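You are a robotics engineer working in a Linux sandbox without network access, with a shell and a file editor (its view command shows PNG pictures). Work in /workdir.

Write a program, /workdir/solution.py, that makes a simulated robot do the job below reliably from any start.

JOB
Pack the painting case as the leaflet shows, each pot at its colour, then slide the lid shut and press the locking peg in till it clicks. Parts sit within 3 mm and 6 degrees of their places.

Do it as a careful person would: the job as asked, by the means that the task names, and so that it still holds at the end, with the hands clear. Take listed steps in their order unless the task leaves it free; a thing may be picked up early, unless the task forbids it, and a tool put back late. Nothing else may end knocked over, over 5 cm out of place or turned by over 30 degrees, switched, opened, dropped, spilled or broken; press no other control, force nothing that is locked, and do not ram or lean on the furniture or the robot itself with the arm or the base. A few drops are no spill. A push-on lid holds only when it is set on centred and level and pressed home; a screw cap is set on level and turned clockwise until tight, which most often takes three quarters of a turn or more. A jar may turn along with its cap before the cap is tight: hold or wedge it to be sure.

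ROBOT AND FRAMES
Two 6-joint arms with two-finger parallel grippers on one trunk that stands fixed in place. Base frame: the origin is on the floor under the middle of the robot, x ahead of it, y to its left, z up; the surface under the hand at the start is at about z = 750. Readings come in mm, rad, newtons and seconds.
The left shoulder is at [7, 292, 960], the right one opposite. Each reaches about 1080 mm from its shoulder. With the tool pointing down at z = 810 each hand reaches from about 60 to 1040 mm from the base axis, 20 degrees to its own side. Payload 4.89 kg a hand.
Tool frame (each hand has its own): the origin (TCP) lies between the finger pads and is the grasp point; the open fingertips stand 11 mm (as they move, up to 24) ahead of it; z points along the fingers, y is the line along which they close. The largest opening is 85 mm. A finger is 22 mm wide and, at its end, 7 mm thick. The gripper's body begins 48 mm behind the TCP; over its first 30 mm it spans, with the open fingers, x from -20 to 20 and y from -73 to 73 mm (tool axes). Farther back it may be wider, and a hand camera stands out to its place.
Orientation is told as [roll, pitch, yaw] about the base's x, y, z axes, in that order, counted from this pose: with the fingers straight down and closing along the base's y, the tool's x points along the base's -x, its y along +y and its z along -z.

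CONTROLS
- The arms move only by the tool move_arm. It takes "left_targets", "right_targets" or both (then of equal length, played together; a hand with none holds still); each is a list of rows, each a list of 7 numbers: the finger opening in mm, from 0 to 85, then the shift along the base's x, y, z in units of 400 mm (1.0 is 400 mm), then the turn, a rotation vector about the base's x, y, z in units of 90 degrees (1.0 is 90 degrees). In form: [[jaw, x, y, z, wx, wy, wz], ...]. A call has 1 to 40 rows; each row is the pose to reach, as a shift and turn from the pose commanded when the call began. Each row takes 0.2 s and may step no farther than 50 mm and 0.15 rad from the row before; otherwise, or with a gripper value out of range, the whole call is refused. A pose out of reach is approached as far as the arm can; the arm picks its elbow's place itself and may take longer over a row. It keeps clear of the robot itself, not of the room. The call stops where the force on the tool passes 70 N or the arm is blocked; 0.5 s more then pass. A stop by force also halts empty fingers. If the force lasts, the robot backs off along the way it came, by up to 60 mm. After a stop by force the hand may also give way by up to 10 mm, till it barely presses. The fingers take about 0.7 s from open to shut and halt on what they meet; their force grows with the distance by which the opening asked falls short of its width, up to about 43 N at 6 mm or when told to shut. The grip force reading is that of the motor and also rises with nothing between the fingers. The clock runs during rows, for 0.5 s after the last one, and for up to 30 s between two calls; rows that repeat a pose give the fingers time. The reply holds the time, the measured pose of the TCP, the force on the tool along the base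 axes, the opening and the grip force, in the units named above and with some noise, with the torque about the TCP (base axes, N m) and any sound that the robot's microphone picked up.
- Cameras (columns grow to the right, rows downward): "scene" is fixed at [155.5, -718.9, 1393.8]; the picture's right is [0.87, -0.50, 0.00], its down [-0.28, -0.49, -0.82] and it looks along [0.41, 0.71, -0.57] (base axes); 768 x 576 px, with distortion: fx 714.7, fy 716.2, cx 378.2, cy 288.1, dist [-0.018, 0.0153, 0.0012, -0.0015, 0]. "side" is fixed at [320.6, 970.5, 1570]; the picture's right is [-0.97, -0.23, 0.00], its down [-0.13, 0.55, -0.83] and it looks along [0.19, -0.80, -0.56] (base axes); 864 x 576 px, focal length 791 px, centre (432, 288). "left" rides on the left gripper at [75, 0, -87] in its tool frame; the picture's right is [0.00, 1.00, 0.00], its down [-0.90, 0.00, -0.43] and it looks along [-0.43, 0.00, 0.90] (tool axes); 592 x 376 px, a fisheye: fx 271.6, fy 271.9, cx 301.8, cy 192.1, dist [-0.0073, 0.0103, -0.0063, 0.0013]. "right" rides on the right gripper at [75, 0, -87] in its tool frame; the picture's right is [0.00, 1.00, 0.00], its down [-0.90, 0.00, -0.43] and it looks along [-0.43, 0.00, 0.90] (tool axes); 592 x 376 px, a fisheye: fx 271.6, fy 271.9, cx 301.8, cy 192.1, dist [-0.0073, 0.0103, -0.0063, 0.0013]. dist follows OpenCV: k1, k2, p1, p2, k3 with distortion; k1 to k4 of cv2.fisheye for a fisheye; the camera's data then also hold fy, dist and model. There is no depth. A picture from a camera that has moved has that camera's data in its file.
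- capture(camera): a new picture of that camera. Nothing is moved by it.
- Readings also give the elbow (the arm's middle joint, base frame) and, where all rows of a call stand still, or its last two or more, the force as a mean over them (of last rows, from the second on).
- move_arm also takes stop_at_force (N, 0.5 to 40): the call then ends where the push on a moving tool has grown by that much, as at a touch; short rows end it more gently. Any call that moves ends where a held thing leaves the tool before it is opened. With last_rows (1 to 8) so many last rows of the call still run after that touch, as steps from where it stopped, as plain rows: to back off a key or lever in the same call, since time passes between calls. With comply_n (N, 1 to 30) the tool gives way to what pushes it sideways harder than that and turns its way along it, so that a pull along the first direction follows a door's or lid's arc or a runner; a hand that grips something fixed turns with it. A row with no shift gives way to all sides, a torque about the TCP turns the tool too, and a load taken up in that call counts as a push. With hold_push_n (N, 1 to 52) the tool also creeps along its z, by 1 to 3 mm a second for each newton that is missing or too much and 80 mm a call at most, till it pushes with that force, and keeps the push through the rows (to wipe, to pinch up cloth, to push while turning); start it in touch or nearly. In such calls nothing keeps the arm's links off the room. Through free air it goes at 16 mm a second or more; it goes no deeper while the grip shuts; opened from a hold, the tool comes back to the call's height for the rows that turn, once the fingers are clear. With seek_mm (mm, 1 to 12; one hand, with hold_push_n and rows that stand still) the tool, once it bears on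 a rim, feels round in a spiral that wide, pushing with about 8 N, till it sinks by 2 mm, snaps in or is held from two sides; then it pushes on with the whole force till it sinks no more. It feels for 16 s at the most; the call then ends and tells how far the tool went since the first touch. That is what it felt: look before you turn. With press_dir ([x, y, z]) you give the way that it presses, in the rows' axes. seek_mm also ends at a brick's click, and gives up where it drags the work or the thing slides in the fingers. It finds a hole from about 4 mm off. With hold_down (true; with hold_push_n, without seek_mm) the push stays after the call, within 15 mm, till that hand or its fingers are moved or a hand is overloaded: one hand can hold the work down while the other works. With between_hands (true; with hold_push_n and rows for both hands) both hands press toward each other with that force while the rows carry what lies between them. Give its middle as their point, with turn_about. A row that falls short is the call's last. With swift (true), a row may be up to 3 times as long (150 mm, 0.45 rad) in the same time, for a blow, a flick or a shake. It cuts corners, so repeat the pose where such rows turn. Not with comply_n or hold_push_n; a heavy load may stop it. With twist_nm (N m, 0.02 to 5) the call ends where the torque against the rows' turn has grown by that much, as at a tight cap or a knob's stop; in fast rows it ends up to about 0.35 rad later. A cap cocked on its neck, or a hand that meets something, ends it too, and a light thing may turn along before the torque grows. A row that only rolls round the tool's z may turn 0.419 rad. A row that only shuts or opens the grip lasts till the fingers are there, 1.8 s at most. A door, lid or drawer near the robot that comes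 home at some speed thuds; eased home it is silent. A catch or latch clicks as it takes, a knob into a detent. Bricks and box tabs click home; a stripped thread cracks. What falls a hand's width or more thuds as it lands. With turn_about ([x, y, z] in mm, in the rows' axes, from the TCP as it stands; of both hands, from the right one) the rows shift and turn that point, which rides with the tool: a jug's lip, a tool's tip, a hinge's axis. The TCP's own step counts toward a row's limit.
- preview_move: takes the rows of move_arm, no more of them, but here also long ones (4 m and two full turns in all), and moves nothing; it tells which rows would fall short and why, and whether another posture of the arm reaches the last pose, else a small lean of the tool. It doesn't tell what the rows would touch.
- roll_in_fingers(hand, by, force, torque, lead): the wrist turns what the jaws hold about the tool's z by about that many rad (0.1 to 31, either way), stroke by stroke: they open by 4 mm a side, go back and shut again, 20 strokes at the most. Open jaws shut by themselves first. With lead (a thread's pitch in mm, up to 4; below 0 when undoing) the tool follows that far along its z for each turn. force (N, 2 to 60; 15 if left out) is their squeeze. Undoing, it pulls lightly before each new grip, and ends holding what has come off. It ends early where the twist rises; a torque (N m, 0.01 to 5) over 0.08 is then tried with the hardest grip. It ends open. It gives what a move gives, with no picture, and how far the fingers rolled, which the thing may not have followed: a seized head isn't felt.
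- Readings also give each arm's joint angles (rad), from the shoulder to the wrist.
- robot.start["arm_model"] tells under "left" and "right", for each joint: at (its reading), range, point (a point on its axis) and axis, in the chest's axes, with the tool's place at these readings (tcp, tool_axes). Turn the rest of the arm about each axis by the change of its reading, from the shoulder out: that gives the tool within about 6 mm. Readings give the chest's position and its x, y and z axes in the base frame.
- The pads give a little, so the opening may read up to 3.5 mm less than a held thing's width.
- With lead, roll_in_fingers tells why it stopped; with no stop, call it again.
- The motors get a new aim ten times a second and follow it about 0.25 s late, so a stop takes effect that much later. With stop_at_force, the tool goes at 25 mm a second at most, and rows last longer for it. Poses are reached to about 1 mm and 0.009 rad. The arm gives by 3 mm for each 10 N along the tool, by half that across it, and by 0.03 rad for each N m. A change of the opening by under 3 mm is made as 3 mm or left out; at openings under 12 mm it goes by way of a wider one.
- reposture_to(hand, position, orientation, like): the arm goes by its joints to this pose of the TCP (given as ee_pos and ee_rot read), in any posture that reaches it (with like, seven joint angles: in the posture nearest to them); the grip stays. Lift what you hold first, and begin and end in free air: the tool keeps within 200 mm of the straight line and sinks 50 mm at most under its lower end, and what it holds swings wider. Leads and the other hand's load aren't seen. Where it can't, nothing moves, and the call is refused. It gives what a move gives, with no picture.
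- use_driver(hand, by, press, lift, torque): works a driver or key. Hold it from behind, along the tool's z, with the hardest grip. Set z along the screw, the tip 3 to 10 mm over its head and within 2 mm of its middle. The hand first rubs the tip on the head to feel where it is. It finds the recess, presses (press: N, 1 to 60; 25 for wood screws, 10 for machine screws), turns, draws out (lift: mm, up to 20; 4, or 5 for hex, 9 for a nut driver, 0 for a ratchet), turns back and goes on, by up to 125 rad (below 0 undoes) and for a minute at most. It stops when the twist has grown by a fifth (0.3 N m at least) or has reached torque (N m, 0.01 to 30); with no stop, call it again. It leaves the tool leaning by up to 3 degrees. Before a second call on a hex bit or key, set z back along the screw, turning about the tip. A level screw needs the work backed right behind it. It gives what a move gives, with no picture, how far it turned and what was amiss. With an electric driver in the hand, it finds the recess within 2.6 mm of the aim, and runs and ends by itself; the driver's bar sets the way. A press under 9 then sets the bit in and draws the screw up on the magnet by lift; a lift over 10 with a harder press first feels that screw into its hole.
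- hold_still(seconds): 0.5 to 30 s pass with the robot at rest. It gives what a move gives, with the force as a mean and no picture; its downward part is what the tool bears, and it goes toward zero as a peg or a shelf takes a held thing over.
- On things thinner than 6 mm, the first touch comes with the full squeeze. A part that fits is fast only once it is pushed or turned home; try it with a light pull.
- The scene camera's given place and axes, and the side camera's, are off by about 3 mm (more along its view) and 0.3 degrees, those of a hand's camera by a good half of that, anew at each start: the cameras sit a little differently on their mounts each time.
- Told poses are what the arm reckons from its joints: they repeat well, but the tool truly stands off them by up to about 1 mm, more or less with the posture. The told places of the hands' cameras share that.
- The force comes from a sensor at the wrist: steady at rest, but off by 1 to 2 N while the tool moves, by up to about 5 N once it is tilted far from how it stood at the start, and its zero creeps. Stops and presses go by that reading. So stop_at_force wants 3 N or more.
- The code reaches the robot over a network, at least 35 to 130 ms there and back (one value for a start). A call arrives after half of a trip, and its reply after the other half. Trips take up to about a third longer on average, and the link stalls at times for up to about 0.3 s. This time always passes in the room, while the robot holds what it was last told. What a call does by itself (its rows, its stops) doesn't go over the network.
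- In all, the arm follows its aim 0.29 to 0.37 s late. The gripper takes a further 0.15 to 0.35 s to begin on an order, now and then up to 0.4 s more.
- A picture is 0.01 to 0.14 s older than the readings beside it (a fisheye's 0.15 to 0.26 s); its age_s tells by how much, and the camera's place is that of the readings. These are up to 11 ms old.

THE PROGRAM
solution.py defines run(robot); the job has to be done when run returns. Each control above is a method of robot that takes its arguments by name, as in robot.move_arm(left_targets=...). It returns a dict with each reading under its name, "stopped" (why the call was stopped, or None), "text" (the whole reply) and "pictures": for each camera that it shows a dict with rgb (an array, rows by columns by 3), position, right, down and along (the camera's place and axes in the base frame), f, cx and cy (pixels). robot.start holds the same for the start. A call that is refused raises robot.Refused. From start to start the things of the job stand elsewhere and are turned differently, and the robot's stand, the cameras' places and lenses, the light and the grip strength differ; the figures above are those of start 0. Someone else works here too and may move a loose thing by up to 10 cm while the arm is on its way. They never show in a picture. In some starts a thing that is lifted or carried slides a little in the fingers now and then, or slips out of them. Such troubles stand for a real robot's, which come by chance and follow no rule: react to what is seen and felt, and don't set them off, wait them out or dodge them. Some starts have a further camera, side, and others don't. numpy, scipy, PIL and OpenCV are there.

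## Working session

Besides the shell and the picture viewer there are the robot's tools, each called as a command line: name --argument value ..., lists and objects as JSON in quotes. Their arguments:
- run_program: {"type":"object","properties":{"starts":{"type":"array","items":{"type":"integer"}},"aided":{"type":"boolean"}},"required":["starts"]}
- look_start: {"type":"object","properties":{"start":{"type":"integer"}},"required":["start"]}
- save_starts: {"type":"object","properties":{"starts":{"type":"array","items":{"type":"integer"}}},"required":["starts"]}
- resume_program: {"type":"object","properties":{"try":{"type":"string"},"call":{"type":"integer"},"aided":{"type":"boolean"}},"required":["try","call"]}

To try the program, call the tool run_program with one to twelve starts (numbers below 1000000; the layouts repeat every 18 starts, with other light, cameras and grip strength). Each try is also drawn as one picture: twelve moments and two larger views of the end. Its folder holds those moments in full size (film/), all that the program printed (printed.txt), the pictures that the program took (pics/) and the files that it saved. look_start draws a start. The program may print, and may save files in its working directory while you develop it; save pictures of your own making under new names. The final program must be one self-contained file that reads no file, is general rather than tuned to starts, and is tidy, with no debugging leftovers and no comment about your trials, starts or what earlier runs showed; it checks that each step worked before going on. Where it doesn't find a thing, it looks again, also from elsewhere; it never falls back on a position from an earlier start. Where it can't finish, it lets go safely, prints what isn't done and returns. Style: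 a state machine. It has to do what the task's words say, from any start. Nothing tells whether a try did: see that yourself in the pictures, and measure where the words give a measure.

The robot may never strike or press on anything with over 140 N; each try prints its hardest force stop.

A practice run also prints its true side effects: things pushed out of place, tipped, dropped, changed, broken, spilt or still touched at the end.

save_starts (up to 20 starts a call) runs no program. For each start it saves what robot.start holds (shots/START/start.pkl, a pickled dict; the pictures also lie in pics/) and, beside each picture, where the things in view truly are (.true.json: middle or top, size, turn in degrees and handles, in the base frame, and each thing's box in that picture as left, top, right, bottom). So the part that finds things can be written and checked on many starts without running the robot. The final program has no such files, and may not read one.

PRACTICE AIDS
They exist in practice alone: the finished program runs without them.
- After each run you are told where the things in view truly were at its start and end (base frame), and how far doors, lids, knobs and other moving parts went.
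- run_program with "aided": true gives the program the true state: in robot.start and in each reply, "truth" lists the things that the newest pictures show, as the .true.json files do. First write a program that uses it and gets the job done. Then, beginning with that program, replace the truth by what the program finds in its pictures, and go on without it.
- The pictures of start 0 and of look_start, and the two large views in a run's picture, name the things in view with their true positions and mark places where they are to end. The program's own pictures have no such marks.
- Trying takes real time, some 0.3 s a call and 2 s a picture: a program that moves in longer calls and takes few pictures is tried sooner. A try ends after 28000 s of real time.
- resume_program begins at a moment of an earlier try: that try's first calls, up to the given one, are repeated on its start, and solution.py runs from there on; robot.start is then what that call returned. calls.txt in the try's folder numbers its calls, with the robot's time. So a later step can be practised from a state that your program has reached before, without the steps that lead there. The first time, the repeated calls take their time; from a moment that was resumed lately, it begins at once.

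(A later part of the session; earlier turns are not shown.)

run_program --starts '[0,1,2]' --aided true

```text
start 0: the program ran to its end; ended at 419 s after 256 calls; force stops 0; side effects: case box was pushed out of place; picture: runs/011_start0/film.png
truly, at the start (base frame, mm): notched rib middle [680.0, 125.0, 772.0], turned -90.0 degrees; notched rib middle [680.0, 175.0, 772.0], turned -90.0 degrees; blank candle middle [497.0, 179.0, 778.0], turned 0.0 degrees; blank candle middle [549.0, 179.0, 778.0], turned 0.0 degrees; kit brush middle [736.0, -314.0, 777.0], turned -180.0 degrees; red paint pot middle [556.0, -358.0, 774.0], turned 57.0 degrees; green paint pot middle [607.0, -299.0, 774.0], turned 102.0 degrees; blue paint pot middle [657.0, -366.0, 774.0], turned 55.0 degrees; yellow paint pot middle [568.0, -241.0, 774.0], turned -89.0 degrees; sliding lid middle [520.0, -83.0, 777.0], turned -90.0 degrees; locking peg middle [485.0, -259.0, 775.0], turned 177.0 degrees; painting case middle [665.0, -69.0, 783.0], turned -90.0 degrees; case kit board middle [620.0, -65.0, 764.0], turned -90.0 degrees; case leaflet middle [945.0, -114.0, 883.0], turned -99.0 degrees
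truly, at the end (base frame, mm): notched rib middle [663.0, -205.0, 784.0], turned -89.0 degrees; notched rib middle [662.0, -140.0, 782.0], turned -89.0 degrees; blank candle middle [628.0, -177.0, 790.0], turned -170.0 degrees; blank candle middle [697.0, -176.0, 789.0], turned -9.0 degrees; kit brush middle [662.0, -174.0, 791.0], turned -172.0 degrees; red paint pot middle [684.0, -41.0, 781.0], turned 54.0 degrees; green paint pot middle [685.0, -76.0, 782.0], turned 100.0 degrees; blue paint pot middle [636.0, -42.0, 781.0], turned 58.0 degrees; yellow paint pot middle [637.0, -76.0, 782.0], turned -89.0 degrees; sliding lid middle [663.0, -282.0, 817.0], turned -90.0 degrees; locking peg middle [485.0, -259.0, 775.0], turned 177.0 degrees; painting case middle [662.0, -137.0, 787.0], turned -89.0 degrees; case kit board middle [620.0, -65.0, 764.0], turned -90.0 degrees; tea towel middle [871.0, 550.0, 753.0], its own corners [[985.0, 717.0, 751.0], [981.0, 716.0, 753.0], [982.0, 709.0, 754.0], [982.0, 704.0, 756.0]], 26% lying open
238 lid: it does not sit in its place
252 Stopping: the lid did not slide shut
256 Not in place: lid, peg
calls 256 cpu 13

start 1: the program ran to its end; ended at 477 s after 290 calls; force stops 0; side effects: none; picture: runs/011_start1/film.png
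truly, at the start (base frame, mm): notched rib middle [580.0, 175.0, 772.0], turned -90.0 degrees; notched rib middle [580.0, 225.0, 772.0], turned -90.0 degrees; blank candle middle [397.0, 229.0, 778.0], turned 0.0 degrees; blank candle middle [449.0, 229.0, 778.0], turned 0.0 degrees; kit brush middle [636.0, -264.0, 777.0], turned -180.0 degrees; red paint pot middle [458.0, -283.0, 774.0], turned -175.0 degrees; green paint pot middle [545.0, -199.0, 774.0], turned 111.0 degrees; blue paint pot middle [550.0, -296.0, 774.0], turned -38.0 degrees; yellow paint pot middle [432.0, -180.0, 774.0], turned -107.0 degrees; sliding lid middle [389.0, 23.0, 777.0], turned -84.0 degrees; locking peg middle [365.0, -206.0, 775.0], turned 57.0 degrees; painting case middle [565.0, -19.0, 783.0], turned -90.0 degrees; case kit board middle [520.0, -15.0, 764.0], turned -90.0 degrees; case leaflet middle [811.0, -94.0, 883.0], turned -88.0 degrees
truly, at the end (base frame, mm): notched rib middle [565.0, -86.0, 777.0], turned -90.0 degrees; notched rib middle [565.0, -20.0, 777.0], turned -90.0 degrees; blank candle middle [531.0, -56.0, 784.0], turned -180.0 degrees; blank candle middle [600.0, -56.0, 784.0], turned 0.0 degrees; kit brush middle [566.0, -54.0, 785.0], turned -180.0 degrees; red paint pot middle [589.0, 78.0, 779.0], turned -175.0 degrees; green paint pot middle [589.0, 45.0, 779.0], turned 111.0 degrees; blue paint pot middle [541.0, 79.0, 779.0], turned -37.0 degrees; yellow paint pot middle [541.0, 45.0, 779.0], turned -105.0 degrees; sliding lid middle [565.0, -22.0, 808.0], turned -90.0 degrees; locking peg middle [565.0, -135.0, 802.0], turned 56.0 degrees; painting case middle [565.0, -18.0, 783.0], turned -90.0 degrees; case kit board middle [520.0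, -15.0, 764.0], turned -90.0 degrees; tea towel middle [771.0, 600.0, 753.0], its own corners [[885.0, 767.0, 751.0], [881.0, 765.0, 753.0], [882.0, 759.0, 754.0], [882.0, 754.0, 756.0]], 26% lying open; case leaflet middle [811.0, -94.0, 883.0], turned -88.0 degrees
290 The case is packed, shut and locked.
calls 290 cpu 13

start 2: the program ran to its end; ended at 631 s after 363 calls; force stops 0; side effects: none; picture: runs/011_start2/film.png
truly, at the start (base frame, mm): notched rib middle [580.0, 125.0, 772.0], turned -90.0 degrees; notched rib middle [580.0, 175.0, 772.0], turned -90.0 degrees; blank candle middle [397.0, 179.0, 778.0], turned 0.0 degrees; blank candle middle [449.0, 179.0, 778.0], turned 0.0 degrees; kit brush middle [636.0, -314.0, 777.0], turned -180.0 degrees; red paint pot middle [546.0, -410.0, 774.0], turned 34.0 degrees; green paint pot middle [597.0, -257.0, 774.0], turned 46.0 degrees; blue paint pot middle [585.0, -334.0, 774.0], turned -12.0 degrees; yellow paint pot middle [533.0, -291.0, 774.0], turned 77.0 degrees; sliding lid middle [420.0, -83.0, 777.0], turned -90.0 degrees; locking peg middle [454.0, -316.0, 775.0], turned 39.0 degrees; painting case middle [565.0, -69.0, 783.0], turned -90.0 degrees; case kit board middle [520.0, -65.0, 764.0], turned -90.0 degrees; case leaflet middle [849.0, -52.0, 883.0], turned -80.0 degrees; lantern hood middle [820.0, 150.0, 1435.0], turned -90.0 degrees
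truly, at the end (base frame, mm): notched rib middle [565.0, -137.0, 777.0], turned -90.0 degrees; notched rib middle [565.0, -72.0, 777.0], turned -90.0 degrees; blank candle middle [530.0, -108.0, 784.0], turned -180.0 degrees; blank candle middle [600.0, -108.0, 784.0], turned 0.0 degrees; kit brush middle [565.0, -105.0, 785.0], turned -180.0 degrees; red paint pot middle [589.0, 26.0, 779.0], turned 34.0 degrees; green paint pot middle [588.0, -8.0, 779.0], turned -145.0 degrees; blue paint pot middle [540.0, 26.0, 779.0], turned -11.0 degrees; yellow paint pot middle [540.0, -8.0, 779.0], turned 78.0 degrees; sliding lid middle [420.0, -83.0, 777.0], turned -90.0 degrees; locking peg middle [454.0, -316.0, 775.0], turned 39.0 degrees; painting case middle [564.0, -69.0, 783.0], turned -90.0 degrees; case kit board middle [520.0, -65.0, 764.0], turned -90.0 degrees; tea towel middle [771.0, 550.0, 753.0], its own corners [[885.0, 717.0, 751.0], [881.0, 715.0, 753.0], [882.0, 709.0, 754.0], [882.0, 704.0, 756.0]], 26% lying open
212 green pot: it did not go into its place
295 rib: it is not where it was last seen
299 rib: it is not where it was last seen
303 rib: it is not where it was last seen
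313 rib: it is not where it was last seen
334 rib: it is not where it was last seen
344 rib: the fingers met something on their way down
352 rib: it is not where it was last seen
356 rib: it is not where it was last seen
360 rib: it is not where it was last seen
360 Stopping: the rib could not be put in its place
363 Not in place: rib, lid, peg
calls 363 cpu 37
```

```bash
cd /workdir && sed -n '/> search lid/,$p' runs/011_start1/log.txt | cut -c1-230
```

```text
> search lid truth [-176.71   42.42   17.15] -84.0 0
> locate lid 
  #172 296.5 r7 p[-117.51   21.12  116.25] r[ 0.69 -0.17 96.03] F[-0.2, -0.7, -1.1] T[0.11, 0.0, -0.01] w84.8   
  #173 capture right
    best pink 1 2 0.83 [-175.12   41.99   10.15] z[ 0.01 -0.01  1.  ] x[ 0.99  0.11 -0.01]
  #174 298.6 r6 p[-171.51   13.62   83.35] r[ 0.29 -0.63 95.97] F[0.3, 0.5, 0.1] T[-0.05, 0.06, 0.02] w31.7   
  #175 capture right
    best pink 2 4 0.82 [-174.91   41.89   10.77] z[ 0.01 -0.01  1.  ] x[ 0.99  0.11 -0.01]
> grasp lid 
  #176 302.0 r11 p[-171.41   14.32   38.75] r[ 0.29 -0.63 95.97] F[-0.8, 0.3, -0.3] T[-0.03, -0.08, 0.02] w31.7 {'stop_at_force': 5}  
  #177 303.3 r1 p[-171.41   14.32   38.75] r[ 0.29 -0.63 95.97] F[-0.5, 0.3, -0.1] T[-0.01, -0.1, 0.0] w14.1   
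> slide_lid lid 
  #178 305.0 r5 p[-171.01   13.72   87.15] r[ 0.29 -0.63 95.97] F[-0.9, -0.2, -1.9] T[0.01, -0.09, -0.02] w14.1   
  #179 309.3 r18 p[  -0.01 -267.78   86.85] r[ 0.   -0.63 90.18] F[-0.8, -0.2, -1.1] T[0.0, -0.1, 0.03] w14.1   
  #180 capture right
    fit pink 0.66 [-0.22 -0.96  0.14] [ 0.08 -0.13 -0.26]
  #181 310.6 r2 p[  -1.11 -268.18   75.55] r[ 0.   -0.63 90.18] F[-1.1, -0.6, -1.4] T[0.09, -0.15, 0.02] w14.1   
  #182 311.7 r2 p[  -1.21 -268.18   71.85] r[ 0.17 -0.11 90.18] F[0.3, 0.0, -0.9] T[-0.01, 0.05, 0.03] w14.1   
  #183 314.8 r12 p[  -0.61 -221.28   71.55] r[ 0.06 -0.11 90.18] F[-0.9, -1.1, -1.7] T[0.13, -0.11, 0.01] w14.1 {'stop_at_force': 4}  
  #184 318.3 r14 p[  -0.81 -151.68   70.25] r[ 0.   -0.52 90.13] F[-0.2, -0.2, -0.8] T[0.02, -0.02, 0.02] w14.1 {'stop_at_force': 5}  
  #185 322.0 r15 p[ -0.81 -81.28  70.85] r[ 0.4  -0.63 90.13] F[-0.4, -0.2, -2.4] T[-0.05, -0.11, 0.03] w14.1 {'stop_at_force': 5}  
  #186 325.1 r11 p[ -0.91 -30.28  70.15] r[ 0.4  -0.69 90.13] F[-0.2, -0.4, -1.5] T[-0.02, -0.02, -0.02] w14.1 {'stop_at_force': 5} stopped in row 11 (right hand): the force on  
> release lid truth [-1.71 -1.58 48.15] -90.0 0
  #187 326.4 r1 p[ -1.01 -30.28  71.25] r[ 0.4  -0.69 90.13] F[-0.2, 0.0, -0.8] T[0.02, -0.02, 0.03] w22.4   
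  #188 327.8 r3 p[ -0.11 -30.88 105.85] r[ 0.4  -0.69 90.13] F[-0.5, -0.2, -0.8] T[0.04, -0.05, 0.0] w22.4   
> check lid truth [-1.71 -1.58 48.15] -90.0 0
  #189 329.5 r5 p[  0.19 -60.48 100.15] r[ 0.   -0.11 89.67] F[-1.0, 0.6, -0.2] T[-0.09, -0.11, 0.0] w85.1   
  #190 capture right
    case 0.7 [-0.03 -1.04  0.12  0.03]
    fit pink 0.77 [-0.01  2.11 -0.24] [ 0.11  0.14 -0.02]
> note_packed lid truth [-1.68 -0.54 48.03] -90.0 0
> choose lid 
> search peg truth [-199.68 -185.54   15.03] 57.0 0
> locate peg 
  #191 334.4 r20 p[-126.18 -168.54  122.53] r[ -0.17  -0.23 -66.92] F[-0.2, -0.1, 0.0] T[0.03, 0.02, 0.0] w85.1   
  #192 336.5 r7 p[-145.38 -184.64  126.13] r[ -0.23  -0.29 -90.07] F[-0.3, 0.7, -0.2] T[-0.09, -0.01, 0.01] w85.1   
  #193 capture right
    best brass 1 3 0.77 [-200.93 -187.21   11.23] z[-0.01 -0.04  1.  ] x[ 1.   -0.08  0.01]
  #194 338.7 r6 p[-201.78 -190.24   92.03] r[  0.8    2.01 -90.13] F[-0.4, -0.7, -0.3] T[0.11, -0.03, 0.04] w28.8   
  #195 capture right
    best brass 2 5 0.79 [-199.5  -185.25   16.22] z[-0.   -0.03  1.  ] x[ 1.   -0.01  0.  ]
> grasp peg 
  #196 341.9 r11 p[-199.38 -186.64   44.43] r[  0.11   1.78 -90.13] F[-0.4, -0.2, 0.1] T[0.04, -0.05, 0.03] w28.8 {'stop_at_force': 5}  
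  #197 343.2 r1 p[-199.38 -186.64   44.43] r[  0.11   1.78 -90.13] F[-0.4, -0.2, 0.1] T[0.04, -0.04, 0.03] w14.7   
> align peg truth [-199.68 -185.54   15.03] 57.0 1
  #198 345.2 r6 p[-199.28 -186.64  111.93] r[  0.11   1.78 -90.13] F[-0.3, 0.0, -0.8] T[-0.03, -0.02, -0.01] w14.7   
  #199 348.5 r13 p[  -0.08 -117.24  111.83] r[  0.     0.11 -90.13] F[-0.7, 0.1, -0.7] T[-0.03, -0.07, 0.0] w14.7   
  #200 capture right
    fit brass 0.76 [0.01 0.33 0.02] [ 0.03 -0.01  0.  ]
    case 0.6 [-0.3  -6.52 -0.19  0.  ]
> insert peg 
  #201 349.8 r2 p[   0.22 -117.04   91.53] r[  0.     0.11 -90.13] F[-0.2, 0.1, -0.2] T[-0.02, 0.01, 0.0] w14.7   
  #202 351.2 r10 p[   0.32 -117.14   87.53] r[  0.     0.11 -90.13] F[-0.9, 0.3, 0.1] T[-0.03, -0.08, 0.01] w14.7 {'stop_at_force': 4} stopped in row 4 (right hand): the force on t 
  #203 352.7 r4 p[   0.12 -117.04   90.03] r[  0.     0.11 -90.13] F[-0.6, -0.1, -0.5] T[0.02, -0.06, 0.02] w14.7   
  #204 354.0 r9 p[   0.22 -117.14   87.63] r[  0.     0.11 -90.13] F[-0.3, -0.4, -0.1] T[0.12, -0.04, 0.05] w14.7 {'stop_at_force': 4} stopped in row 3 (right hand): the force on t 
  #205 355.5 r4 p[   0.12 -117.24   90.43] r[  0.     0.11 -89.61] F[-0.3, -0.4, -1.0] T[0.06, -0.03, 0.01] w14.7   
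  #206 356.8 r9 p[   0.02 -117.74   87.63] r[  0.     0.11 -89.61] F[-0.6, 0.7, -0.1] T[-0.12, -0.06, 0.02] w14.7 {'stop_at_force': 4} stopped in row 3 (right hand): the force on t 
  #207 358.3 r4 p[   1.02 -117.34   90.23] r[  0.     0.11 -90.13] F[-0.9, -0.4, -0.5] T[0.05, -0.11, 0.01] w14.7   
  #208 359.6 r9 p[   1.22 -117.34   87.43] r[  0.     0.11 -90.13] F[0.7, -0.2, -0.3] T[0.07, 0.09, 0.02] w14.7 {'stop_at_force': 4} stopped in row 4 (right hand): the force on t 
  #209 361.1 r4 p[  -0.88 -117.34   90.33] r[  0.     0.11 -90.13] F[0.3, -0.5, -1.2] T[0.08, 0.05, 0.01] w14.7   
  #210 362.4 r9 p[  -0.88 -117.34   87.63] r[  0.     0.11 -90.13] F[-0.2, 0.0, 0.4] T[0.06, -0.02, 0.01] w14.7 {'stop_at_force': 4} stopped in row 3 (right hand): the force on t 
  #211 363.9 r4 p[   0.22 -116.04   90.53] r[ -0.29  -0.4  -89.61] F[-0.6, 0.1, -1.1] T[-0.04, -0.06, 0.01] w14.7   
  #212 365.2 r9 p[   0.42 -116.14   87.43] r[ -0.17  -0.4  -89.61] F[-0.7, 0.0, 0.1] T[0.05, -0.1, 0.03] w14.7 {'stop_at_force': 4} stopped in row 4 (right hand): the force on t 
  #213 366.9 r5 p[   0.12 -118.44   90.33] r[  0.     0.11 -90.13] F[-0.7, 1.1, -1.0] T[-0.13, -0.09, 0.01] w14.7   
  #214 368.2 r9 p[   0.52 -118.54   87.73] r[  0.     0.11 -90.13] F[-0.6, -0.2, -0.5] T[0.06, -0.08, 0.0] w14.7 {'stop_at_force': 4} stopped in row 3 (right hand): the force on t 
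  #215 369.7 r4 p[   0.32 -117.14   90.23] r[  0.     0.11 -90.13] F[-0.4, 0.1, -1.4] T[-0.02, -0.05, 0.03] w14.7   
  #216 371.0 r9 p[   0.52 -117.24   87.53] r[  0.     0.11 -90.13] F[-0.1, 0.0, -0.2] T[0.04, 0.02, 0.03] w14.7 {'stop_at_force': 4} stopped in row 4 (right hand): the force on t 
  #217 372.5 r4 p[  -0.98 -117.84   90.53] r[  0.     0.11 -89.61] F[-0.4, 0.1, -0.9] T[-0.02, -0.04, 0.01] w14.7   
  #218 373.8 r9 p[  -0.88 -117.84   87.53] r[  0.     0.11 -89.61] F[-0.2, 0.2, 0.2] T[-0.04, -0.01, -0.01] w14.7 {'stop_at_force': 4} stopped in row 3 (right hand): the force on t 
> withdraw peg 
  #219 375.3 r4 p[  -1.08 -118.04  112.73] r[  0.     0.11 -89.61] F[-1.0, 0.1, -1.1] T[-0.02, -0.12, -0.03] w14.7   
> align peg truth [  -1.68 -117.54   83.03] 57.0 2
  #220 377.0 r5 p[   0.42 -117.44  111.73] r[  0.     0.11 -90.13] F[-0.4, -0.2, -0.4] T[0.02, -0.04, 0.0] w14.7   
  #221 capture right
    fit brass 0.77 [0.08 0.17 0.07] [ 0.03 -0.01  0.  ]
    case 0.6 [-0.28 -7.65 -0.16  0.  ]
> insert peg 
  #222 378.2 r2 p[  -0.58 -116.84   91.83] r[  0.     0.11 -90.13] F[-1.0, 0.2, -0.9] T[-0.04, -0.12, 0.05] w14.7   
  #223 379.6 r10 p[  -0.18 -116.94   87.53] r[  0.     0.11 -90.13] F[-0.8, 0.1, -0.1] T[-0.02, -0.07, 0.03] w14.7 {'stop_at_force': 4} stopped in row 4 (right hand): the force on t 
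  #224 381.1 r4 p[  -0.38 -117.14   90.23] r[  0.     0.06 -89.61] F[-0.5, 0.6, -0.6] T[-0.09, -0.07, 0.0] w14.7   
  #225 382.4 r9 p[  -0.28 -116.94   87.53] r[  0.     0.06 -89.61] F[-0.2, 0.6, -0.5] T[-0.1, -0.03, 0.01] w14.7 {'stop_at_force': 4} stopped in row 3 (right hand): the force on t 
  #226 383.9 r4 p[   0.42 -117.44   90.33] r[  0.     0.11 -90.13] F[-1.3, 0.1, -1.2] T[-0.03, -0.16, 0.0] w14.7   
  #227 385.2 r9 p[   0.52 -117.24   87.63] r[  0.     0.11 -90.13] F[-0.7, 0.2, -0.1] T[-0.01, -0.12, 0.01] w14.7 {'stop_at_force': 4} stopped in row 4 (right hand): the force on t 
  #228 386.7 r4 p[   0.52 -117.24   90.53] r[  0.     0.11 -90.13] F[-0.3, 0.1, -1.6] T[-0.01, -0.02, 0.0] w14.7   
  #229 388.0 r9 p[   0.62 -117.44   87.43] r[  0.     0.11 -90.13] F[-0.3, 0.6, -0.4] T[-0.07, -0.09, 0.02] w14.7 {'stop_at_force': 4} stopped in row 4 (right hand): the force on t 
  #230 389.5 r4 p[  -0.68 -117.64   90.33] r[  0.     0.06 -89.61] F[-0.2, -0.3, -1.4] T[0.05, -0.01, 0.02] w14.7   
  #231 390.8 r9 p[  -0.58 -117.74   87.33] r[  0.     0.06 -89.61] F[-0.5, 0.6, 0.0] T[-0.05, -0.04, -0.01] w14.7 {'stop_at_force': 4} stopped in row 3 (right hand): the force on t 
  #232 392.3 r4 p[   0.02 -115.94   90.33] r[  0.     0.11 -90.07] F[-0.1, 0.1, -0.5] T[0.0, 0.0, 0.01] w14.7   
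  #233 393.6 r9 p[   0.12 -116.14   87.53] r[  0.     0.11 -90.07] F[-0.5, 0.4, 0.4] T[-0.03, -0.08, 0.01] w14.7 {'stop_at_force': 4} stopped in row 4 (right hand): the force on t 
  #234 395.3 r5 p[   0.82 -118.84   90.13] r[  0.     0.11 -90.07] F[-0.3, 0.7, -0.8] T[-0.13, -0.02, 0.02] w14.7   
  #235 396.6 r9 p[   0.72 -118.74   87.63] r[  0.     0.11 -90.07] F[0.0, 0.5, 0.0] T[-0.07, -0.02, 0.02] w14.7 {'stop_at_force': 4} stopped in row 3 (right hand): the force on t 
  #236 398.1 r4 p[   1.32 -117.74   90.33] r[ -0.23  -0.29 -89.61] F[-0.4, 0.2, -1.3] T[-0.01, -0.05, 0.0] w14.7   
  #237 399.4 r9 p[   1.12 -117.84   87.73] r[ -0.23  -0.29 -89.61] F[-0.5, -0.4, -0.2] T[0.07, -0.04, 0.01] w14.7 {'stop_at_force': 4} stopped in row 3 (right hand): the force on t 
  #238 401.1 r5 p[  -0.78 -117.14   89.93] r[  0.     0.17 -90.07] F[-0.1, 0.0, -0.8] T[0.01, -0.01, -0.01] w14.7   
  #239 402.4 r9 p[  -0.78 -116.84   87.53] r[  0.     0.17 -90.07] F[-0.6, 0.4, -0.5] T[-0.04, -0.04, 0.02] w14.7 {'stop_at_force': 4} stopped in row 3 (right hand): the force on t 
> withdraw peg 
  #240 403.9 r4 p[  -1.18 -117.04  112.43] r[  0.     0.11 -90.07] F[0.3, 0.1, -1.7] T[-0.04, 0.07, 0.01] w14.7   
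> align peg truth [  -1.68 -116.54   83.03] 57.0 2
  #241 405.6 r5 p[  -0.08 -117.34  110.73] r[  0.4   -0.11 -90.07] F[0.0, 0.0, -0.9] T[0.0, 0.01, -0.01] w14.7   
  #242 capture right
    fit brass 0.77 [0.05 0.39 0.04] [ 0.02 -0.01  0.  ]
    case 0.6 [-0.04 -6.57 -0.27 -0.  ]
> insert peg 
  #243 406.6 r1 p[  -0.18 -117.44  114.03] r[  0.4   -0.11 -90.07] F[-0.3, 0.4, -1.7] T[-0.06, -0.02, 0.02] w14.7   
  #244 407.7 r2 p[  -1.48 -115.54   93.43] r[  0.8   -0.8  -90.13] F[-0.3, 0.2, -1.0] T[-0.05, -0.02, 0.03] w14.7   
  #245 409.3 r10 p[  -1.28 -115.24   87.23] r[  0.8   -0.69 -90.07] F[-0.8, 0.3, -0.8] T[-0.01, -0.1, 0.03] w14.7 {'stop_at_force': 4} stopped in row 5 (right hand): the force on t 
  #246 410.8 r4 p[  -1.28 -115.44   90.13] r[  0.8   -0.69 -90.07] F[-0.7, 0.0, -1.2] T[0.01, -0.08, 0.01] w14.7   
  #247 412.1 r8 p[  -1.18 -115.04   87.53] r[  0.8   -0.69 -90.07] F[-0.7, 0.4, 0.4] T[-0.04, -0.07, 0.02] w14.7 {'stop_at_force': 4} stopped in row 3 (right hand): the force on t 
  #248 413.6 r4 p[  -0.98 -117.04   90.43] r[  0.97  -0.29 -89.61] F[-0.2, 0.5, -1.1] T[-0.11, -0.01, -0.01] w14.7   
  #249 414.9 r9 p[  -0.88 -117.14   87.63] r[  0.97  -0.29 -89.61] F[-0.1, 1.1, -0.5] T[-0.13, -0.03, 0.02] w14.7 {'stop_at_force': 4} stopped in row 4 (right hand): the force on t 
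  #250 416.4 r4 p[  -0.18 -114.94   90.23] r[  0.29  -0.63 -90.13] F[-0.7, 0.4, -1.5] T[-0.06, -0.09, -0.01] w14.7   
  #251 417.9 r9 p[   0.32 -114.34   86.33] r[  0.29  -0.52 -90.13] F[0.3, 0.5, -0.9] T[-0.01, 0.04, 0.01] w14.7 {'stop_at_force': 4} stopped in row 5 (right hand): the force on t 
  #252 419.6 r5 p[  -1.48 -116.84   89.33] r[  0.8   -0.69 -90.13] F[-0.4, 0.4, -0.9] T[-0.06, -0.04, 0.02] w14.7   
  #253 420.8 r8 p[  -1.28 -116.64   87.53] r[  0.8   -0.69 -90.13] F[-0.1, 0.1, -0.1] T[0.0, -0.01, 0.02] w14.7 {'stop_at_force': 4} stopped in row 3 (right hand): the force on t 
  #254 422.5 r5 p[  -1.28 -114.54   90.03] r[  1.03  -0.29 -89.55] F[-0.5, -0.2, -1.4] T[0.03, -0.06, 0.02] w14.7   
  #255 424.2 r9 p[  -1.18 -114.14   83.33] r[  1.03  -0.17 -89.55] F[-0.2, 0.2, 0.1] T[0.03, -0.13, 0.03] w14.7 {'stop_at_force': 4} stopped in row 6 (right hand): the force on t 
  #256 425.9 r5 p[  -1.28 -117.04   86.03] r[  0.8   -0.69 -90.13] F[0.1, 1.0, -1.2] T[-0.08, 0.05, 0.0] w14.7   
  #257 427.2 r7 p[  -1.38 -117.04   83.43] r[  0.8   -0.69 -90.13] F[-0.4, 0.1, 0.2] T[0.01, -0.02, 0.02] w14.7 {'stop_at_force': 4} stopped in row 3 (right hand): the force on t 
  #258 429.0 r5 p[   0.52 -115.74   86.73] r[  0.8   -0.69 -90.13] F[-0.6, -0.2, -1.0] T[0.0, -0.01, 0.01] w14.7   
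  #259 430.1 r7 p[   0.62 -115.74   85.83] r[  0.8   -0.69 -90.13] F[-0.2, 0.1, -0.9] T[-0.01, -0.02, -0.01] w14.7 {'stop_at_force': 4} stopped in row 3 (right hand): the force on t 
  #260 431.8 r5 p[  -2.58 -115.54   89.13] r[  0.29  -0.46 -89.55] F[-0.2, 0.3, -1.5] T[-0.04, -0.01, 0.02] w14.7   
  #261 433.1 r8 p[  -2.28 -115.44   87.23] r[  0.29  -0.46 -89.55] F[-0.3, 0.2, -1.0] T[-0.02, -0.01, 0.02] w14.7 {'stop_at_force': 4} stopped in row 3 (right hand): the force on t 
> withdraw peg 
  #262 434.6 r4 p[  -2.68 -115.64  112.63] r[  0.29  -0.46 -89.55] F[-1.4, 0.2, -1.4] T[0.02, -0.18, 0.01] w14.7   
> align peg truth [  -2.68 -115.54   83.03] 57.0 2
  #263 436.3 r5 p[  -0.58 -115.64  113.53] r[  0.8   -0.69 -90.07] F[-0.8, -0.1, -1.4] T[0.02, -0.11, 0.0] w14.7   
  #264 capture right
    fit brass 0.87 [0.09 0.15 0.06] [ 0.02  0.02 -0.  ]
    case 1.0 [-0.12  0.03 -0.26 -0.01]
> insert peg 
  #265 437.6 r2 p[  -0.26 -115.47   93.79] r[  1.09  -0.57 -90.13] F[0.1, 0.7, -0.8] T[-0.11, 0.02, 0.02] w14.7   
  #266 439.5 r10 p[  -0.46 -115.67   83.59] r[  1.2   -0.52 -90.13] F[-1.0, 0.3, -0.2] T[-0.03, -0.12, 0.04] w14.7 {'stop_at_force': 4} stopped in row 7 (right hand): the force on t 
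  #267 441.0 r4 p[  -1.36 -115.07   86.69] r[  0.52  -0.8  -90.07] F[-0.2, -0.2, -0.1] T[0.05, -0.04, 0.03] w14.7   
  #268 442.5 r7 p[  -0.76 -114.77   82.99] r[  0.52  -0.8  -90.07] F[-0.4, 0.6, -0.3] T[-0.03, -0.04, 0.01] w14.7 {'stop_at_force': 4} stopped in row 5 (right hand): the force on t 
  #269 444.0 r4 p[  -1.46 -115.77   84.99] r[  0.57  -0.29 -90.07] F[-0.1, 0.0, -0.9] T[0.02, 0.01, 0.02] w14.7   
  #270 445.4 r7 p[  -1.16 -116.47   82.79] r[  0.69  -0.29 -90.07] F[-0.5, 0.5, -0.1] T[-0.05, -0.05, 0.0] w14.7 {'stop_at_force': 4} stopped in row 4 (right hand): the force on t 
  #271 446.9 r4 p[   0.34 -116.07   85.89] r[  0.69  -0.29 -90.07] F[-0.2, 0.7, -1.2] T[-0.13, -0.02, 0.03] w14.7   
  #272 448.1 r7 p[  -0.46 -116.07   83.59] r[  0.57  -0.29 -90.07] F[-0.6, 0.2, -1.1] T[-0.04, -0.03, 0.02] w14.7 {'stop_at_force': 4} stopped in row 3 (right hand): the force on t 
  #273 449.6 r4 p[  -1.16 -115.37   87.29] r[  0.92  -1.03 -89.61] F[-0.3, 0.1, -1.5] T[-0.01, -0.04, 0.02] w14.7   
  #274 451.1 r7 p[  -0.56 -115.57   82.89] r[  1.03  -1.03 -89.61] F[-0.3, 0.6, -0.2] T[-0.11, -0.12, 0.01] w14.7 {'stop_at_force': 4} stopped in row 4 (right hand): the force on t 
  #275 452.6 r4 p[  -1.36 -114.57   86.09] r[  0.69  -0.29 -90.07] F[-0.7, 0.5, -0.3] T[-0.14, -0.09, 0.01] w14.7   
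  #276 454.1 r7 p[  -0.96 -114.67   82.49] r[  0.69  -0.29 -90.07] F[0.4, -0.1, 0.0] T[-0.06, -0.07, 0.01] w14.7 {'stop_at_force': 4} stopped in row 4 (right hand): the force on t 
  #277 455.9 r5 p[  -1.36 -116.77   85.29] r[  0.69  -0.29 -90.07] F[-0.1, 0.1, -1.3] T[-0.02, 0.01, 0.01] w14.7   
  #278 457.1 r7 p[  -1.56 -116.47   83.09] r[  0.69  -0.29 -90.07] F[-0.6, 0.3, 0.7] T[-0.03, -0.06, 0.04] w14.7 {'stop_at_force': 4} stopped in row 3 (right hand): the force on t 
  #279 458.8 r5 p[   0.04 -116.07   85.99] r[  0.46  -0.8  -89.61] F[-0.2, -0.1, -0.6] T[0.0, 0.02, 0.01] w14.7   
  #280 460.2 r7 p[   0.14 -115.97   82.89] r[  0.46  -0.8  -89.61] F[-0.2, 0.4, -0.5] T[-0.08, -0.03, 0.03] w14.7 {'stop_at_force': 4} stopped in row 4 (right hand): the force on t 
  #281 461.9 r5 p[  -2.06 -115.17   85.69] r[  1.2   -0.52 -90.13] F[-0.2, 0.6, -1.0] T[-0.09, -0.01, 0.02] w14.7   
  #282 463.4 r7 p[  -1.66 -114.97   80.69] r[  1.2   -0.52 -90.13] F[0.4, 0.7, -3.6] T[-0.08, 0.01, 0.03] w14.7 {'stop_at_force': 4} stopped in row 5 (right hand): the force on t 
> press_peg peg 
  #283 467.0 r14 p[  -1.16 -115.07   68.99] r[  1.43  -0.4  -90.13] F[0.0, 0.7, 15.5] T[-0.04, 0.07, 0.05] w14.7 {'stop_at_force': 32}  ['heard: snap']
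> release peg truth [  -0.56 -114.57   42.29] 56.0 0
  #284 469.1 r1 p[  -1.16 -115.07   69.09] r[  1.32  -0.4  -90.13] F[0.2, 0.5, -0.1] T[-0.07, 0.03, 0.04] w22.7   
  #285 470.4 r3 p[  -2.26 -115.57   97.19] r[  0.92  -0.23 -90.13] F[-0.1, 0.4, -0.6] T[-0.08, 0.02, 0.01] w22.7   
> check peg truth [  -0.56 -114.57   42.29] 56.0 0
  #286 472.1 r5 p[  -0.46 -101.67   99.69] r[  0.11   0.   -90.07] F[-0.3, -0.2, -0.3] T[0.01, -0.01, 0.01] w85.1   
  #287 capture right
    case 1.0 [-0.11 -0.01 -0.09 -0.04]
    fit brass 0.81 [-0.05  2.1  -0.03] [ 0.12 -0.02 -0.01]
> note_packed peg truth [  -0.46 -114.56   42.38] 56.0 0
> choose peg 
> finish  
  #288 473.2 r1 p[  -0.36 -101.56   99.68] r[  0.11   0.   -90.07] F[-0.4, -0.1, -0.2] T[0.0, -0.04, 0.01] w85.1   
  #289 476.5 r13 p[ -60.86 -369.66  219.98] r[ 0.11 -0.29  0.23] F[-0.9, 0.5, -0.4] T[-0.06, -0.1, 0.03] w85.1   
  #290 477.4 l1 p[-61.26 371.44 219.68] r[ 0.23 -0.29  0.23] F[-0.8, 0.2, 0.3] T[0.01, -0.11, 0.0] w84.8   
!! The case is packed, shut and locked.
```

```bash
cd /workdir && sed -n '/> grasp lid/,$p' runs/011_start0/log.txt | cut -c1-200 | head -60
```

```text
> grasp lid 
  #224 362.2 r11 p[-143.71  -40.77   38.92] r[ 0.4  -0.29 89.84] F[0.3, 0.2, 0.8] T[-0.02, 0.03, 0.0] w32.0 {'stop_at_force': 5}  
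  #225 363.7 r1 p[-144.11  -40.37   39.22] r[ 0.69 -0.52 89.78] F[-0.1, 0.0, 0.9] T[0.01, 0.06, 0.0] w14.1   
> slide_lid lid 
  #226 365.4 r5 p[-144.81  -40.57   88.12] r[ 0.57 -0.4  89.78] F[0.0, 0.2, -1.2] T[-0.03, -0.01, -0.03] w14.1   
  #227 369.0 r15 p[  -1.01 -266.67   88.12] r[ 0.   -0.17 89.84] F[0.4, 0.5, -1.1] T[-0.09, 0.06, -0.02] w14.1   
  #228 capture right
    fit pink 0.64 [-0.14  0.55  0.06] [ 0.18 -0.02  0.21]
  #229 370.2 r2 p[   0.39 -267.27   75.42] r[ 0.4  -0.52 89.84] F[0.2, 0.5, 0.3] T[-0.09, 0.01, 0.01] w14.1   
  #230 371.3 r2 p[  -0.01 -267.37   72.22] r[ 0.29  0.23 89.9 ] F[0.1, 0.2, -0.2] T[-0.03, 0.01, 0.0] w14.1   
  #231 374.4 r12 p[   0.29 -219.17   71.82] r[ 0.23  0.29 89.78] F[0.1, -0.3, -0.5] T[0.03, 0.0, -0.01] w14.1 {'stop_at_force': 4}  
  #232 378.0 r14 p[   0.69 -150.67   71.02] r[ 0.29 -0.4  89.78] F[0.9, -0.7, -2.4] T[-0.24, -0.07, 0.05] w14.1 {'stop_at_force': 5}  
  #233 381.7 r15 p[  0.79 -79.47  70.92] r[ 0.4  -0.52 89.9 ] F[1.2, -0.1, -1.9] T[-0.29, -0.08, 0.06] w14.1 {'stop_at_force': 5}  
  #234 384.8 r11 p[  0.69 -29.27  70.72] r[ 0.4  -0.52 89.9 ] F[0.4, -1.7, -1.0] T[-0.08, -0.04, 0.09] w14.1 {'stop_at_force': 5} stopped in row 11 (right hand): the force on  
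> release lid truth [ 0.99 -1.87 49.12] -90.0 0
  #235 386.1 r1 p[  0.69 -29.17  71.12] r[ 0.4  -0.52 89.9 ] F[0.2, -0.2, 0.0] T[0.03, 0.02, -0.01] w22.1   
  #236 387.3 r3 p[  0.99 -29.87 106.52] r[ 0.4  -0.52 89.9 ] F[-0.1, 0.2, -0.1] T[-0.03, -0.02, -0.01] w22.1   
> check lid truth [ 0.99 -1.87 48.12] -90.0 0
  #237 389.0 r5 p[ -0.11 -60.37 100.02] r[ 0.23  0.   90.01] F[0.1, 0.9, 0.5] T[-0.13, 0.0, -0.02] w84.8   
  #238 capture right
    case 0.77 [ 0.37  6.26  0.04 -0.05]
    fit pink 0.63 [-0.53 -5.27  0.01] [-0.37  0.45 -0.06]
!! lid: it does not sit in its place
> recover lid truth [ 0.62 -8.14 48.07] -90.0 0
  #239 393.0 r16 p[ -0.88  -8.24 215.67] r[ 0.   -0.11  0.  ] F[-0.1, 0.2, -0.3] T[-0.02, -0.02, -0.02] w84.8   
  #240 capture right
    best pink 1 2 0.8 [-1.91 -7.88 41.18] z[0.02 0.01 1.  ] x[ 1.    0.   -0.02]
    best brass 1 4 0.96 [-189.54 -199.71    7.36] z[-0.85 -0.52 -0.  ] x[ 0.  0. -1.]
    best brass 1 4 0.87 [-179.95 -195.95   15.58] z[-0.01 -0.01  1.  ] x[1.   0.   0.01]
> search lid truth [ 0.62 -8.14 48.07] -90.0 0
> locate lid 
  #241 397.4 r16 p[ 54.52 -34.24 149.17] r[ 1.03  0.4  89.9 ] F[-0.1, 0.5, 0.3] T[-0.06, 0.0, -0.02] w84.8   
  #242 capture right
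    best pink 1 3 0.74 [-1.03 -8.33 41.69] z[ 0.01 -0.    1.  ] x[ 1.   -0.   -0.01]
  #243 399.4 r6 p[ -0.48 -35.44 115.37] r[ 0.69 -0.11 89.9 ] F[0.3, 0.1, 0.5] T[0.0, 0.03, 0.0] w32.0   
  #244 capture right
    best pink 2 4 0.75 [-0.87 -8.26 42.14] z[ 0.02 -0.    1.  ] x[ 1.    0.   -0.02]
> grasp lid 
  #245 402.5 r10 p[ -0.38 -35.34  71.37] r[ 1.09 -0.29 89.9 ] F[0.5, 0.4, 0.2] T[-0.06, 0.07, -0.01] w32.0 {'stop_at_force': 5}  
  #246 404.0 r1 p[  0.22 -35.24  71.77] r[ 1.09 -0.29 89.9 ] F[2.7, 0.4, 0.4] T[-0.07, 0.03, -0.01] w14.1   
> slide_lid lid 
  #247 405.1 r2 p[ -0.28 -35.34  86.47] r[ 1.2  0.  89.9] F[0.1, 0.4, -5.9] T[-0.24, 0.0, -0.02] w14.1   
  #248 408.5 r14 p[  -0.78 -266.94   90.27] r[ 0.17 -0.17 89.78] F[0.4, 1.2, -3.3] T[-0.4, 0.13, -0.02] w14.1   
  #249 capture right
    fit pink 0.41 [ 0.02  0.55 -0.  ] [0.04 0.03 0.42]
  #250 409.8 r2 p[   0.22 -268.84   79.57] r[ 0.11 -3.78 89.9 ] F[-0.6, -1.3, 1.1] T[-0.28, -0.01, 0.05] w14.1   
  #251 411.0 r3 p[   0.22 -268.74   75.57] r[-0.11 -4.35 90.13] F[-0.8, -2.1, 7.1] T[0.41, 0.06, 0.04] w14.1   
  #252 413.0 r12 p[   0.62 -247.24   76.57] r[-0.23 -3.61 90.3 ] F[-0.2, 2.5, -0.7] T[-0.29, 0.15, 0.03] w14.1 {'stop_at_force': 4} stopped in row 7 (right hand): the force on t 
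!! Stopping: the lid did not slide shut
> finish lid 
  #253 414.3 r1 p[   0.62 -247.74   76.17] r[-0.23 -3.61 90.3 ] F[0.2, 0.3, 1.6] T[0.01, 0.01, -0.01] w22.1   
  #254 415.2 r1 p[   0.82 -247.74   79.97] r[-0.23 -3.61 90.3 ] F[0.2, 0.4, -0.1] T[-0.05, 0.01, -0.01] w22.1   
  #255 418.4 r13 p[ -59.88 -370.74  219.97] r[ 0.17 -0.11 -0.06] F[0.4, 0.5, 0.1] T[-0.06, 0.05, 0.0] w85.1   
  #256 419.3 l1 p[-59.68 363.66 218.77] r[ 0.    0.   -0.06] F[-0.9, -0.9, 0.2] T[0.13, -0.15, 0.0] w84.8   
!! Not in place: lid, peg
```

```bash
cd /workdir && cat > lg.sh <<'EOF'
#!/bin/bash
# lg.sh run from to : compact log slice by call number
python3 - "$@" <<'PY'
import sys,re
run,a,b=sys.argv[1],int(sys.argv[2]),int(sys.argv[3]); mode=sys.argv[4] if len(sys.argv)>4 else ''
n=0
for l in open(f'/workdir/runs/{run}/log.txt'):
    m=re.match(r'  #(\d+)',l)
    if m: n=int(m.group(1))
    if a<=n<=b:
        if m and 'q' in mode and 'stopped' not in l and 'heard' not in l: continue
        l=re.sub(r"\{'stop_at_force': (\d+)\}",r'sf\1',l); l=re.sub(r'stopped in row (\d+) \(\w+ hand\): ',r'STOP\1 ',l).replace('the force on th','').replace('the force on t','')
        if 't' not in mode: l=re.sub(r' T\[[^]]*\]','',l)
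        l=re.sub(r'(\d+\.\d)\d+',r'\1',l) if m else l
        l=re.sub(r' +',' ',l).replace('[ ','[').replace(' ]',']')
        print(l.rstrip()[:150])
PY
EOF
chmod +x lg.sh; grep -n "green pot" runs/011_start2/log.txt | head -3; ./lg.sh 011_start2 125 160; echo ...; ./lg.sh 011_start2 208 232; echo ...; ./lg.sh 011_start2 275 296 q
```

```text
215:> search green pot truth [  31.25 -186.19   14.37] 46.0 0
216:> locate green pot 
226:> grasp green pot 
 #125 215.2 r11 p[24.1 -12.1 101.3] r[0.1 0.4 90.0] F[0.6, -1.4, 0.3] w27.6
 #126 capture right
 fit green 0.66 [-0.02 -0.2 0.02] [0.01 0. -0.01]
 case 0.99 [-0.17 -0.12 0.06 -0.03]
> insert green pot
 #127 216.4 r1 p[24.2 -12.0 105.3] r[0.1 0.4 90.0] F[0.3, -0.8, -0.5] w27.6
 #128 218.1 r5 p[23.7 59.4 66.1] r[0.2 -0.5 90.0] F[0.0, -0.8, 0.0] w27.6
 #129 219.8 r6 p[24.1 60.2 57.8] r[0.2 -0.6 90.0] F[0.3, 0.4, 0.6] w27.6 sf4 STOP6
 #130 221.3 r4 p[23.3 59.2 61.2] r[-0.2 -0.6 90.0] F[0.3, -1.0, -0.1] w27.6
 #131 222.7 r4 p[23.2 59.2 58.7] r[-0.2 -0.6 90.0] F[0.4, -0.9, 0.8] w27.6 sf4 STOP3
 #132 224.2 r4 p[23.4 58.4 61.8] r[0.1 -0.5 90.4] F[0.1, -0.6, -0.2] w27.6
 #133 225.5 r5 p[23.7 58.3 58.5] r[0.1 -0.5 90.4] F[0.2, -0.4, 0.9] w27.6 sf4 STOP4
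 #134 227.0 r4 p[24.3 59.8 61.8] r[-0.2 -0.6 90.0] F[0.5, -0.6, 0.4] w27.6
 #135 228.4 r5 p[24.5 60.5 57.7] r[-0.2 -0.8 90.0] F[0.4, 0.2, 0.9] w27.6 sf4 STOP4
 #136 230.1 r5 p[23.2 58.6 61.0] r[-0.2 -0.6 90.0] F[0.5, -1.1, -0.2] w27.6
 #137 231.3 r4 p[22.8 58.9 58.7] r[-0.2 -0.6 90.0] F[0.4, -0.7, 0.9] w27.6 sf4 STOP3
 #138 233.0 r5 p[23.6 60.0 61.4] r[0.1 -0.6 90.0] F[0.2, -0.8, -0.4] w27.6
 #139 234.5 r5 p[23.8 60.6 57.8] r[0.1 -0.6 90.0] F[0.0, 0.2, 0.5] w27.6 sf4 STOP4
 #140 236.2 r5 p[23.6 57.8 61.1] r[0.1 -0.6 90.0] F[-0.3, -0.1, -0.3] w27.6
 #141 237.4 r4 p[23.6 57.9 58.5] r[0.1 -0.6 90.0] F[-0.1, -0.7, 0.3] w27.6 sf4 STOP3
 #142 239.1 r5 p[25.1 58.5 61.5] r[-0.2 -0.6 90.4] F[0.0, -0.4, -0.1] w27.6
 #143 240.4 r5 p[24.9 58.8 58.6] r[-0.2 -0.6 90.4] F[0.3, -0.6, 0.7] w27.6 sf4 STOP3
 #144 242.1 r5 p[22.3 59.6 61.8] r[-0.4 -0.8 90.0] F[0.6, -0.9, -0.4] w27.6
 #145 243.4 r5 p[22.4 59.7 58.4] r[-0.4 -0.8 90.0] F[0.4, -0.7, 0.5] w27.6 sf4 STOP4
> withdraw green pot
 #146 244.9 r4 p[22.2 59.8 83.8] r[0. -0.6 90.0] F[0.0, -0.8, -0.3] w27.6
> align green pot truth [21.41 60.94 53.31] 46.0 1
 #147 245.9 r2 p[21.7 59.3 104.8] r[0.4 -0.5 90.0] F[0.1, -0.9, -0.7] w27.6
 #148 248.2 r8 p[23.1 -15.6 105.3] r[0.1 -0.1 90.0] F[0.1, -0.6, -0.5] w27.6
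 #149 capture right
 fit green 0.68 [-0.19 0.11 -0.15] [-0. 0.01 0.01]
 case 0.99 [-0.09 0.28 0.03 0.02]
> insert green pot
 #150 250.2 r5 p[23.4 57.8 65.7] r[0. -2.0 89.9] F[0.3, -0.8, 0.4] w27.6
 #151 251.8 r6 p[23.7 57.9 58.6] r[0. -1.8 89.9] F[0.1, -0.5, 1.5] w27.6 sf4 STOP5
 #152 253.3 r4 p[23.2 58.8 61.8] r[0. -1.8 89.9] F[0.4, -0.7, 0.1] w27.6
 #153 254.6 r5 p[23.1 58.6 58.5] r[0. -1.8 89.9] F[0.4, -1.1, 0.8] w27.6 sf4 STOP3
 #154 256.1 r4 p[23.7 56.6 61.6] r[0. -1.8 90.4] F[0.3, -0.7, 0.0] w27.6
 #155 257.4 r5 p[24. 56.9 58.4] r[0. -1.8 90.4] F[0.1, -0.8, 0.5] w27.6 sf4 STOP3
 #156 258.9 r4 p[24.7 58.0 61.6] r[0. -1.8 90.4] F[-0.4, -0.9, 0.7] w27.6
 #157 260.2 r5 p[24.5 58.1 58.4] r[0. -1.8 90.4] F[0.4, -0.8, 1.3] w27.6 sf4 STOP3
 #158 261.6 r4 p[23.6 57.7 61.7] r[-0.5 -2.0 89.9] F[0.4, -1.3, 0.0] w27.6
 #159 263.0 r5 p[23.2 57.7 58.5] r[-0.4 -2.0 89.9] F[0.1, -1.1, 0.7] w27.6 sf4 STOP4
 #160 264.5 r4 p[24. 59.3 61.8] r[0. -1.8 89.9] F[0.0, -0.9, 0.1] w27.6
...
 #208 334.2 r5 p[24.5 57.8 61.9] r[0. -3.6 89.9] F[0.2, -1.3, 0.3] w27.6
 #209 335.5 r5 p[25.3 58.2 58.4] r[0. -3.6 89.9] F[0.4, -1.3, 0.8] w27.6 sf4 STOP4
 #210 337.2 r5 p[21.6 57.6 61.5] r[-0.4 -3.7 90.0] F[0.5, -0.8, 0.2] w27.6
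 #211 338.6 r5 p[21.7 57.7 58.5] r[-0.4 -3.7 90.0] F[0.3, -1.4, 0.4] w27.6 sf4 STOP4
> withdraw green pot
 #212 340.1 r4 p[21.3 57.4 83.6] r[-0.4 -3.7 90.0] F[-0.2, -1.6, 0.1] w27.6
!! green pot: it did not go into its place
> recover green pot truth [21.2 59.89 53.44] 46.0 1
> set_down green pot
 #213 341.2 r2 p[21.3 57.6 104.8] r[-0.4 -3.7 90.0] F[0.4, -0.8, -0.3] w27.6
 #214 345.2 r17 p[-59.8 -240.4 199.9] r[-0.2 -0.0 0.2] F[-0.2, -0.6, -0.6] w27.6
 #215 capture right
 fit green 0.47 [-0.11 -0.06 -0.07] [0.01 0.02 -0.01]
 #216 349.2 r15 p[-58.7 -206.1 62.1] r[0. -0.2 -99.9] F[0.1, -1.2, 0.2] w27.6
 #217 351.9 r9 p[-58. -206.0 45.7] r[0. -0.2 -99.9] F[0.2, -0.8, 0.5] w27.6 sf3 STOP9
 #218 353.2 r1 p[-58. -206.0 45.7] r[0. -0.2 -99.9] F[0.1, -1.0, 0.3] w36.4
 #219 354.4 r3 p[-58.6 -206.1 81.0] r[0.1 -0.2 -99.9] F[0.4, -1.0, -0.2] w36.4
> search green pot truth [-58.8 -206.11 14.44] -144.0 0
> locate green pot
 #220 359.2 r20 p[-14.6 -213.0 114.8] r[0.9 -2.5 58.2] F[0.3, -1.3, 0.1] w85.2
 #221 361.5 r8 p[-5.9 -214.8 121.6] r[-0.9 -3.3 90.0] F[0.1, -1.4, 0.3] w85.2
 #222 capture right
 best green 1 4 0.9 [-59.15 -205.66 11.55] z[0.01 -0. 1.] x[-0.99 0.11 0.01]
 #223 363.7 r6 p[-58.6 -206.3 86.2] r[0.6 0. 89.9] F[0.2, -1.3, 1.0] w42.4
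 #224 capture right
 best green 2 7 0.85 [-58.23 -207.09 14.94] z[0.01 -0. 1.] x[-0.99 0.16 0.01]
> grasp green pot
 #225 366.9 r10 p[-57.6 -207.2 44.7] r[0.6 0. 89.9] F[0.3, -0.7, 0.0] w42.4 sf5
 #226 368.8 r1 p[-57.6 -207.2 44.9] r[0.6 0. 89.9] F[0.3, -0.7, 0.7] w27.2
> align green pot truth [-57.8 -206.11 15.44] -144.0 0
 #227 370.5 r5 p[-57.9 -207.3 102.2] r[0.6 0. 89.9] F[0.5, -1.2, -0.9] w27.2
 #228 373.8 r13 p[23.6 -13.0 101.6] r[-0.1 0.1 89.9] F[0.3, -1.2, -0.5] w27.2
 #229 capture right
 fit green 0.67 [-0.05 -0.45 -0.03] [0.01 -0.01 -0.01]
 case 1.0 [-0.31 0.17 0.07 0.04]
> insert green pot
 #230 374.9 r1 p[23.6 -13.2 104.6] r[0. 0.2 89.9] F[0.4, -1.1, -0.4] w27.2
 #231 376.6 r5 p[23.8 58.2 65.4] r[0.4 -2.0 89.9] F[0.4, -1.3, 0.4] w27.2
 #232 378.2 r6 p[23.9 57.8 58.3] r[0.5 -1.8 89.9] F[0.1, -1.1, 1.3] w27.2 sf4 STOP5
...
 best purple 2 5 0.75 [70.73 -244.83 18.96] z[0. 1. -0.03] x[0.08 -0.03 -1.]
> grasp brush
> align brush truth [70.55 -243.48 18.16] -180.0 90
 fit purple 0.68 [-0.09 -0.36 -0.01] [-0. -0.06 -0.17]
 case 1.0 [-0.21 0.19 0.12 0.11]
> insert brush
 #283 463.7 r7 p[0.2 -27.4 47.9] r[0. 0.1 90.0] F[0.0, -1.4, 0.9] w8.8 sf4 STOP7
> release brush truth [-0.24 -34.67 25.04] 180.0 90
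> check brush truth [-0.24 -34.67 25.04] -180.0 90
 case 0.96 [0.15 0. -0.29 0.01]
 fit purple 0.82 [0.64 0.58 -0.29] [-0.49 -0. 0.12]
> note_packed brush truth [-0.39 -34.68 25.33] -180.0 90
> choose brush
> review lid
 case 1.0 [0.23 -0.25 0.26 -0.01]
 fit brown 0.76 [0.04 -0.14 0.04] [-0.03 0.04 0.17]
 fit brown 0.63 [-0.21 2.36 0.03] [0.23 -0.01 0.08]
 fit blue 0.78 [-0.6 -1.02 -0.06] [0.09 -0.02 -0.46]
 fit red 0.81 [0.04 -1.22 -0.04] [0.12 0.03 0.39]
 fit yellow 0.78 [-0.13 -0.59 -0.07] [0.1 0.02 0.34]
 fit green 0.82 [-0.62 -0.92 -0.02] [-0.02 0.11 -0.39]
 fit white 0.94 [0.46 -0.45 0.03] [-0.04 0. 0.25]
 fit white 0.94 [0.86 -0.03 0.01] [-0.03 -0. 0.19]
 fit purple 0.9 [0.63 0.14 -0.01] [-0.01 -0. 0.18]
> choose lid
> search rib truth [-0.62 -1.43 17.07] -90.0 0
 best pink 1 1 0.92 [-144.26 -12.9 11.12] z[0. 0.01 1.] x[1. 0. -0.]
 best brown 1 3 0.72 [-214.4 29.17 5.61] z[0.2 -0.01 0.98] x[0. -1. -0.01]
 best brown 1 3 0.89 [-208.82 -33.82 21.93] z[0.2 -0. 0.98] x[0. 1. 0.]
 best brass 1 4 0.63 [-109.85 -248.83 13.1] z[0.01 -0.02 1.] x[1. -0.02 -0.01]
 best pink 1 2 0.86 [-144.46 -12.65 10.87] z[-0. 0. 1.] x[1. -0. 0.]
 best brown 1 4 0.66 [-219.33 63.67 17.49] z[0.03 -0.02 1.] x[-0. -1. -0.02]
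 best brown 1 3 0.57 [-217.84 -55.42 2.81] z[0.02 0.02 1.] x[0. -1. 0.02]
 best brown 1 4 0.14 [12.32 1.73 39.72] z[0.08 -0. 1.] x[0.01 -1. -0.]
 best brass 1 4 0.64 [-108.29 -249.54 11.92] z[0.02 -0.01 1.] x[1. -0.06 -0.02]
> locate rib
 best brown 1 3 0.46 [-216.1 67.39 13.38] z[-0.04 0.02 1.] x[-0.01 1. -0.02]
!! rib: it is not where it was last seen
> recover rib truth [-0.62 -1.43 17.07] -90.0 0
```

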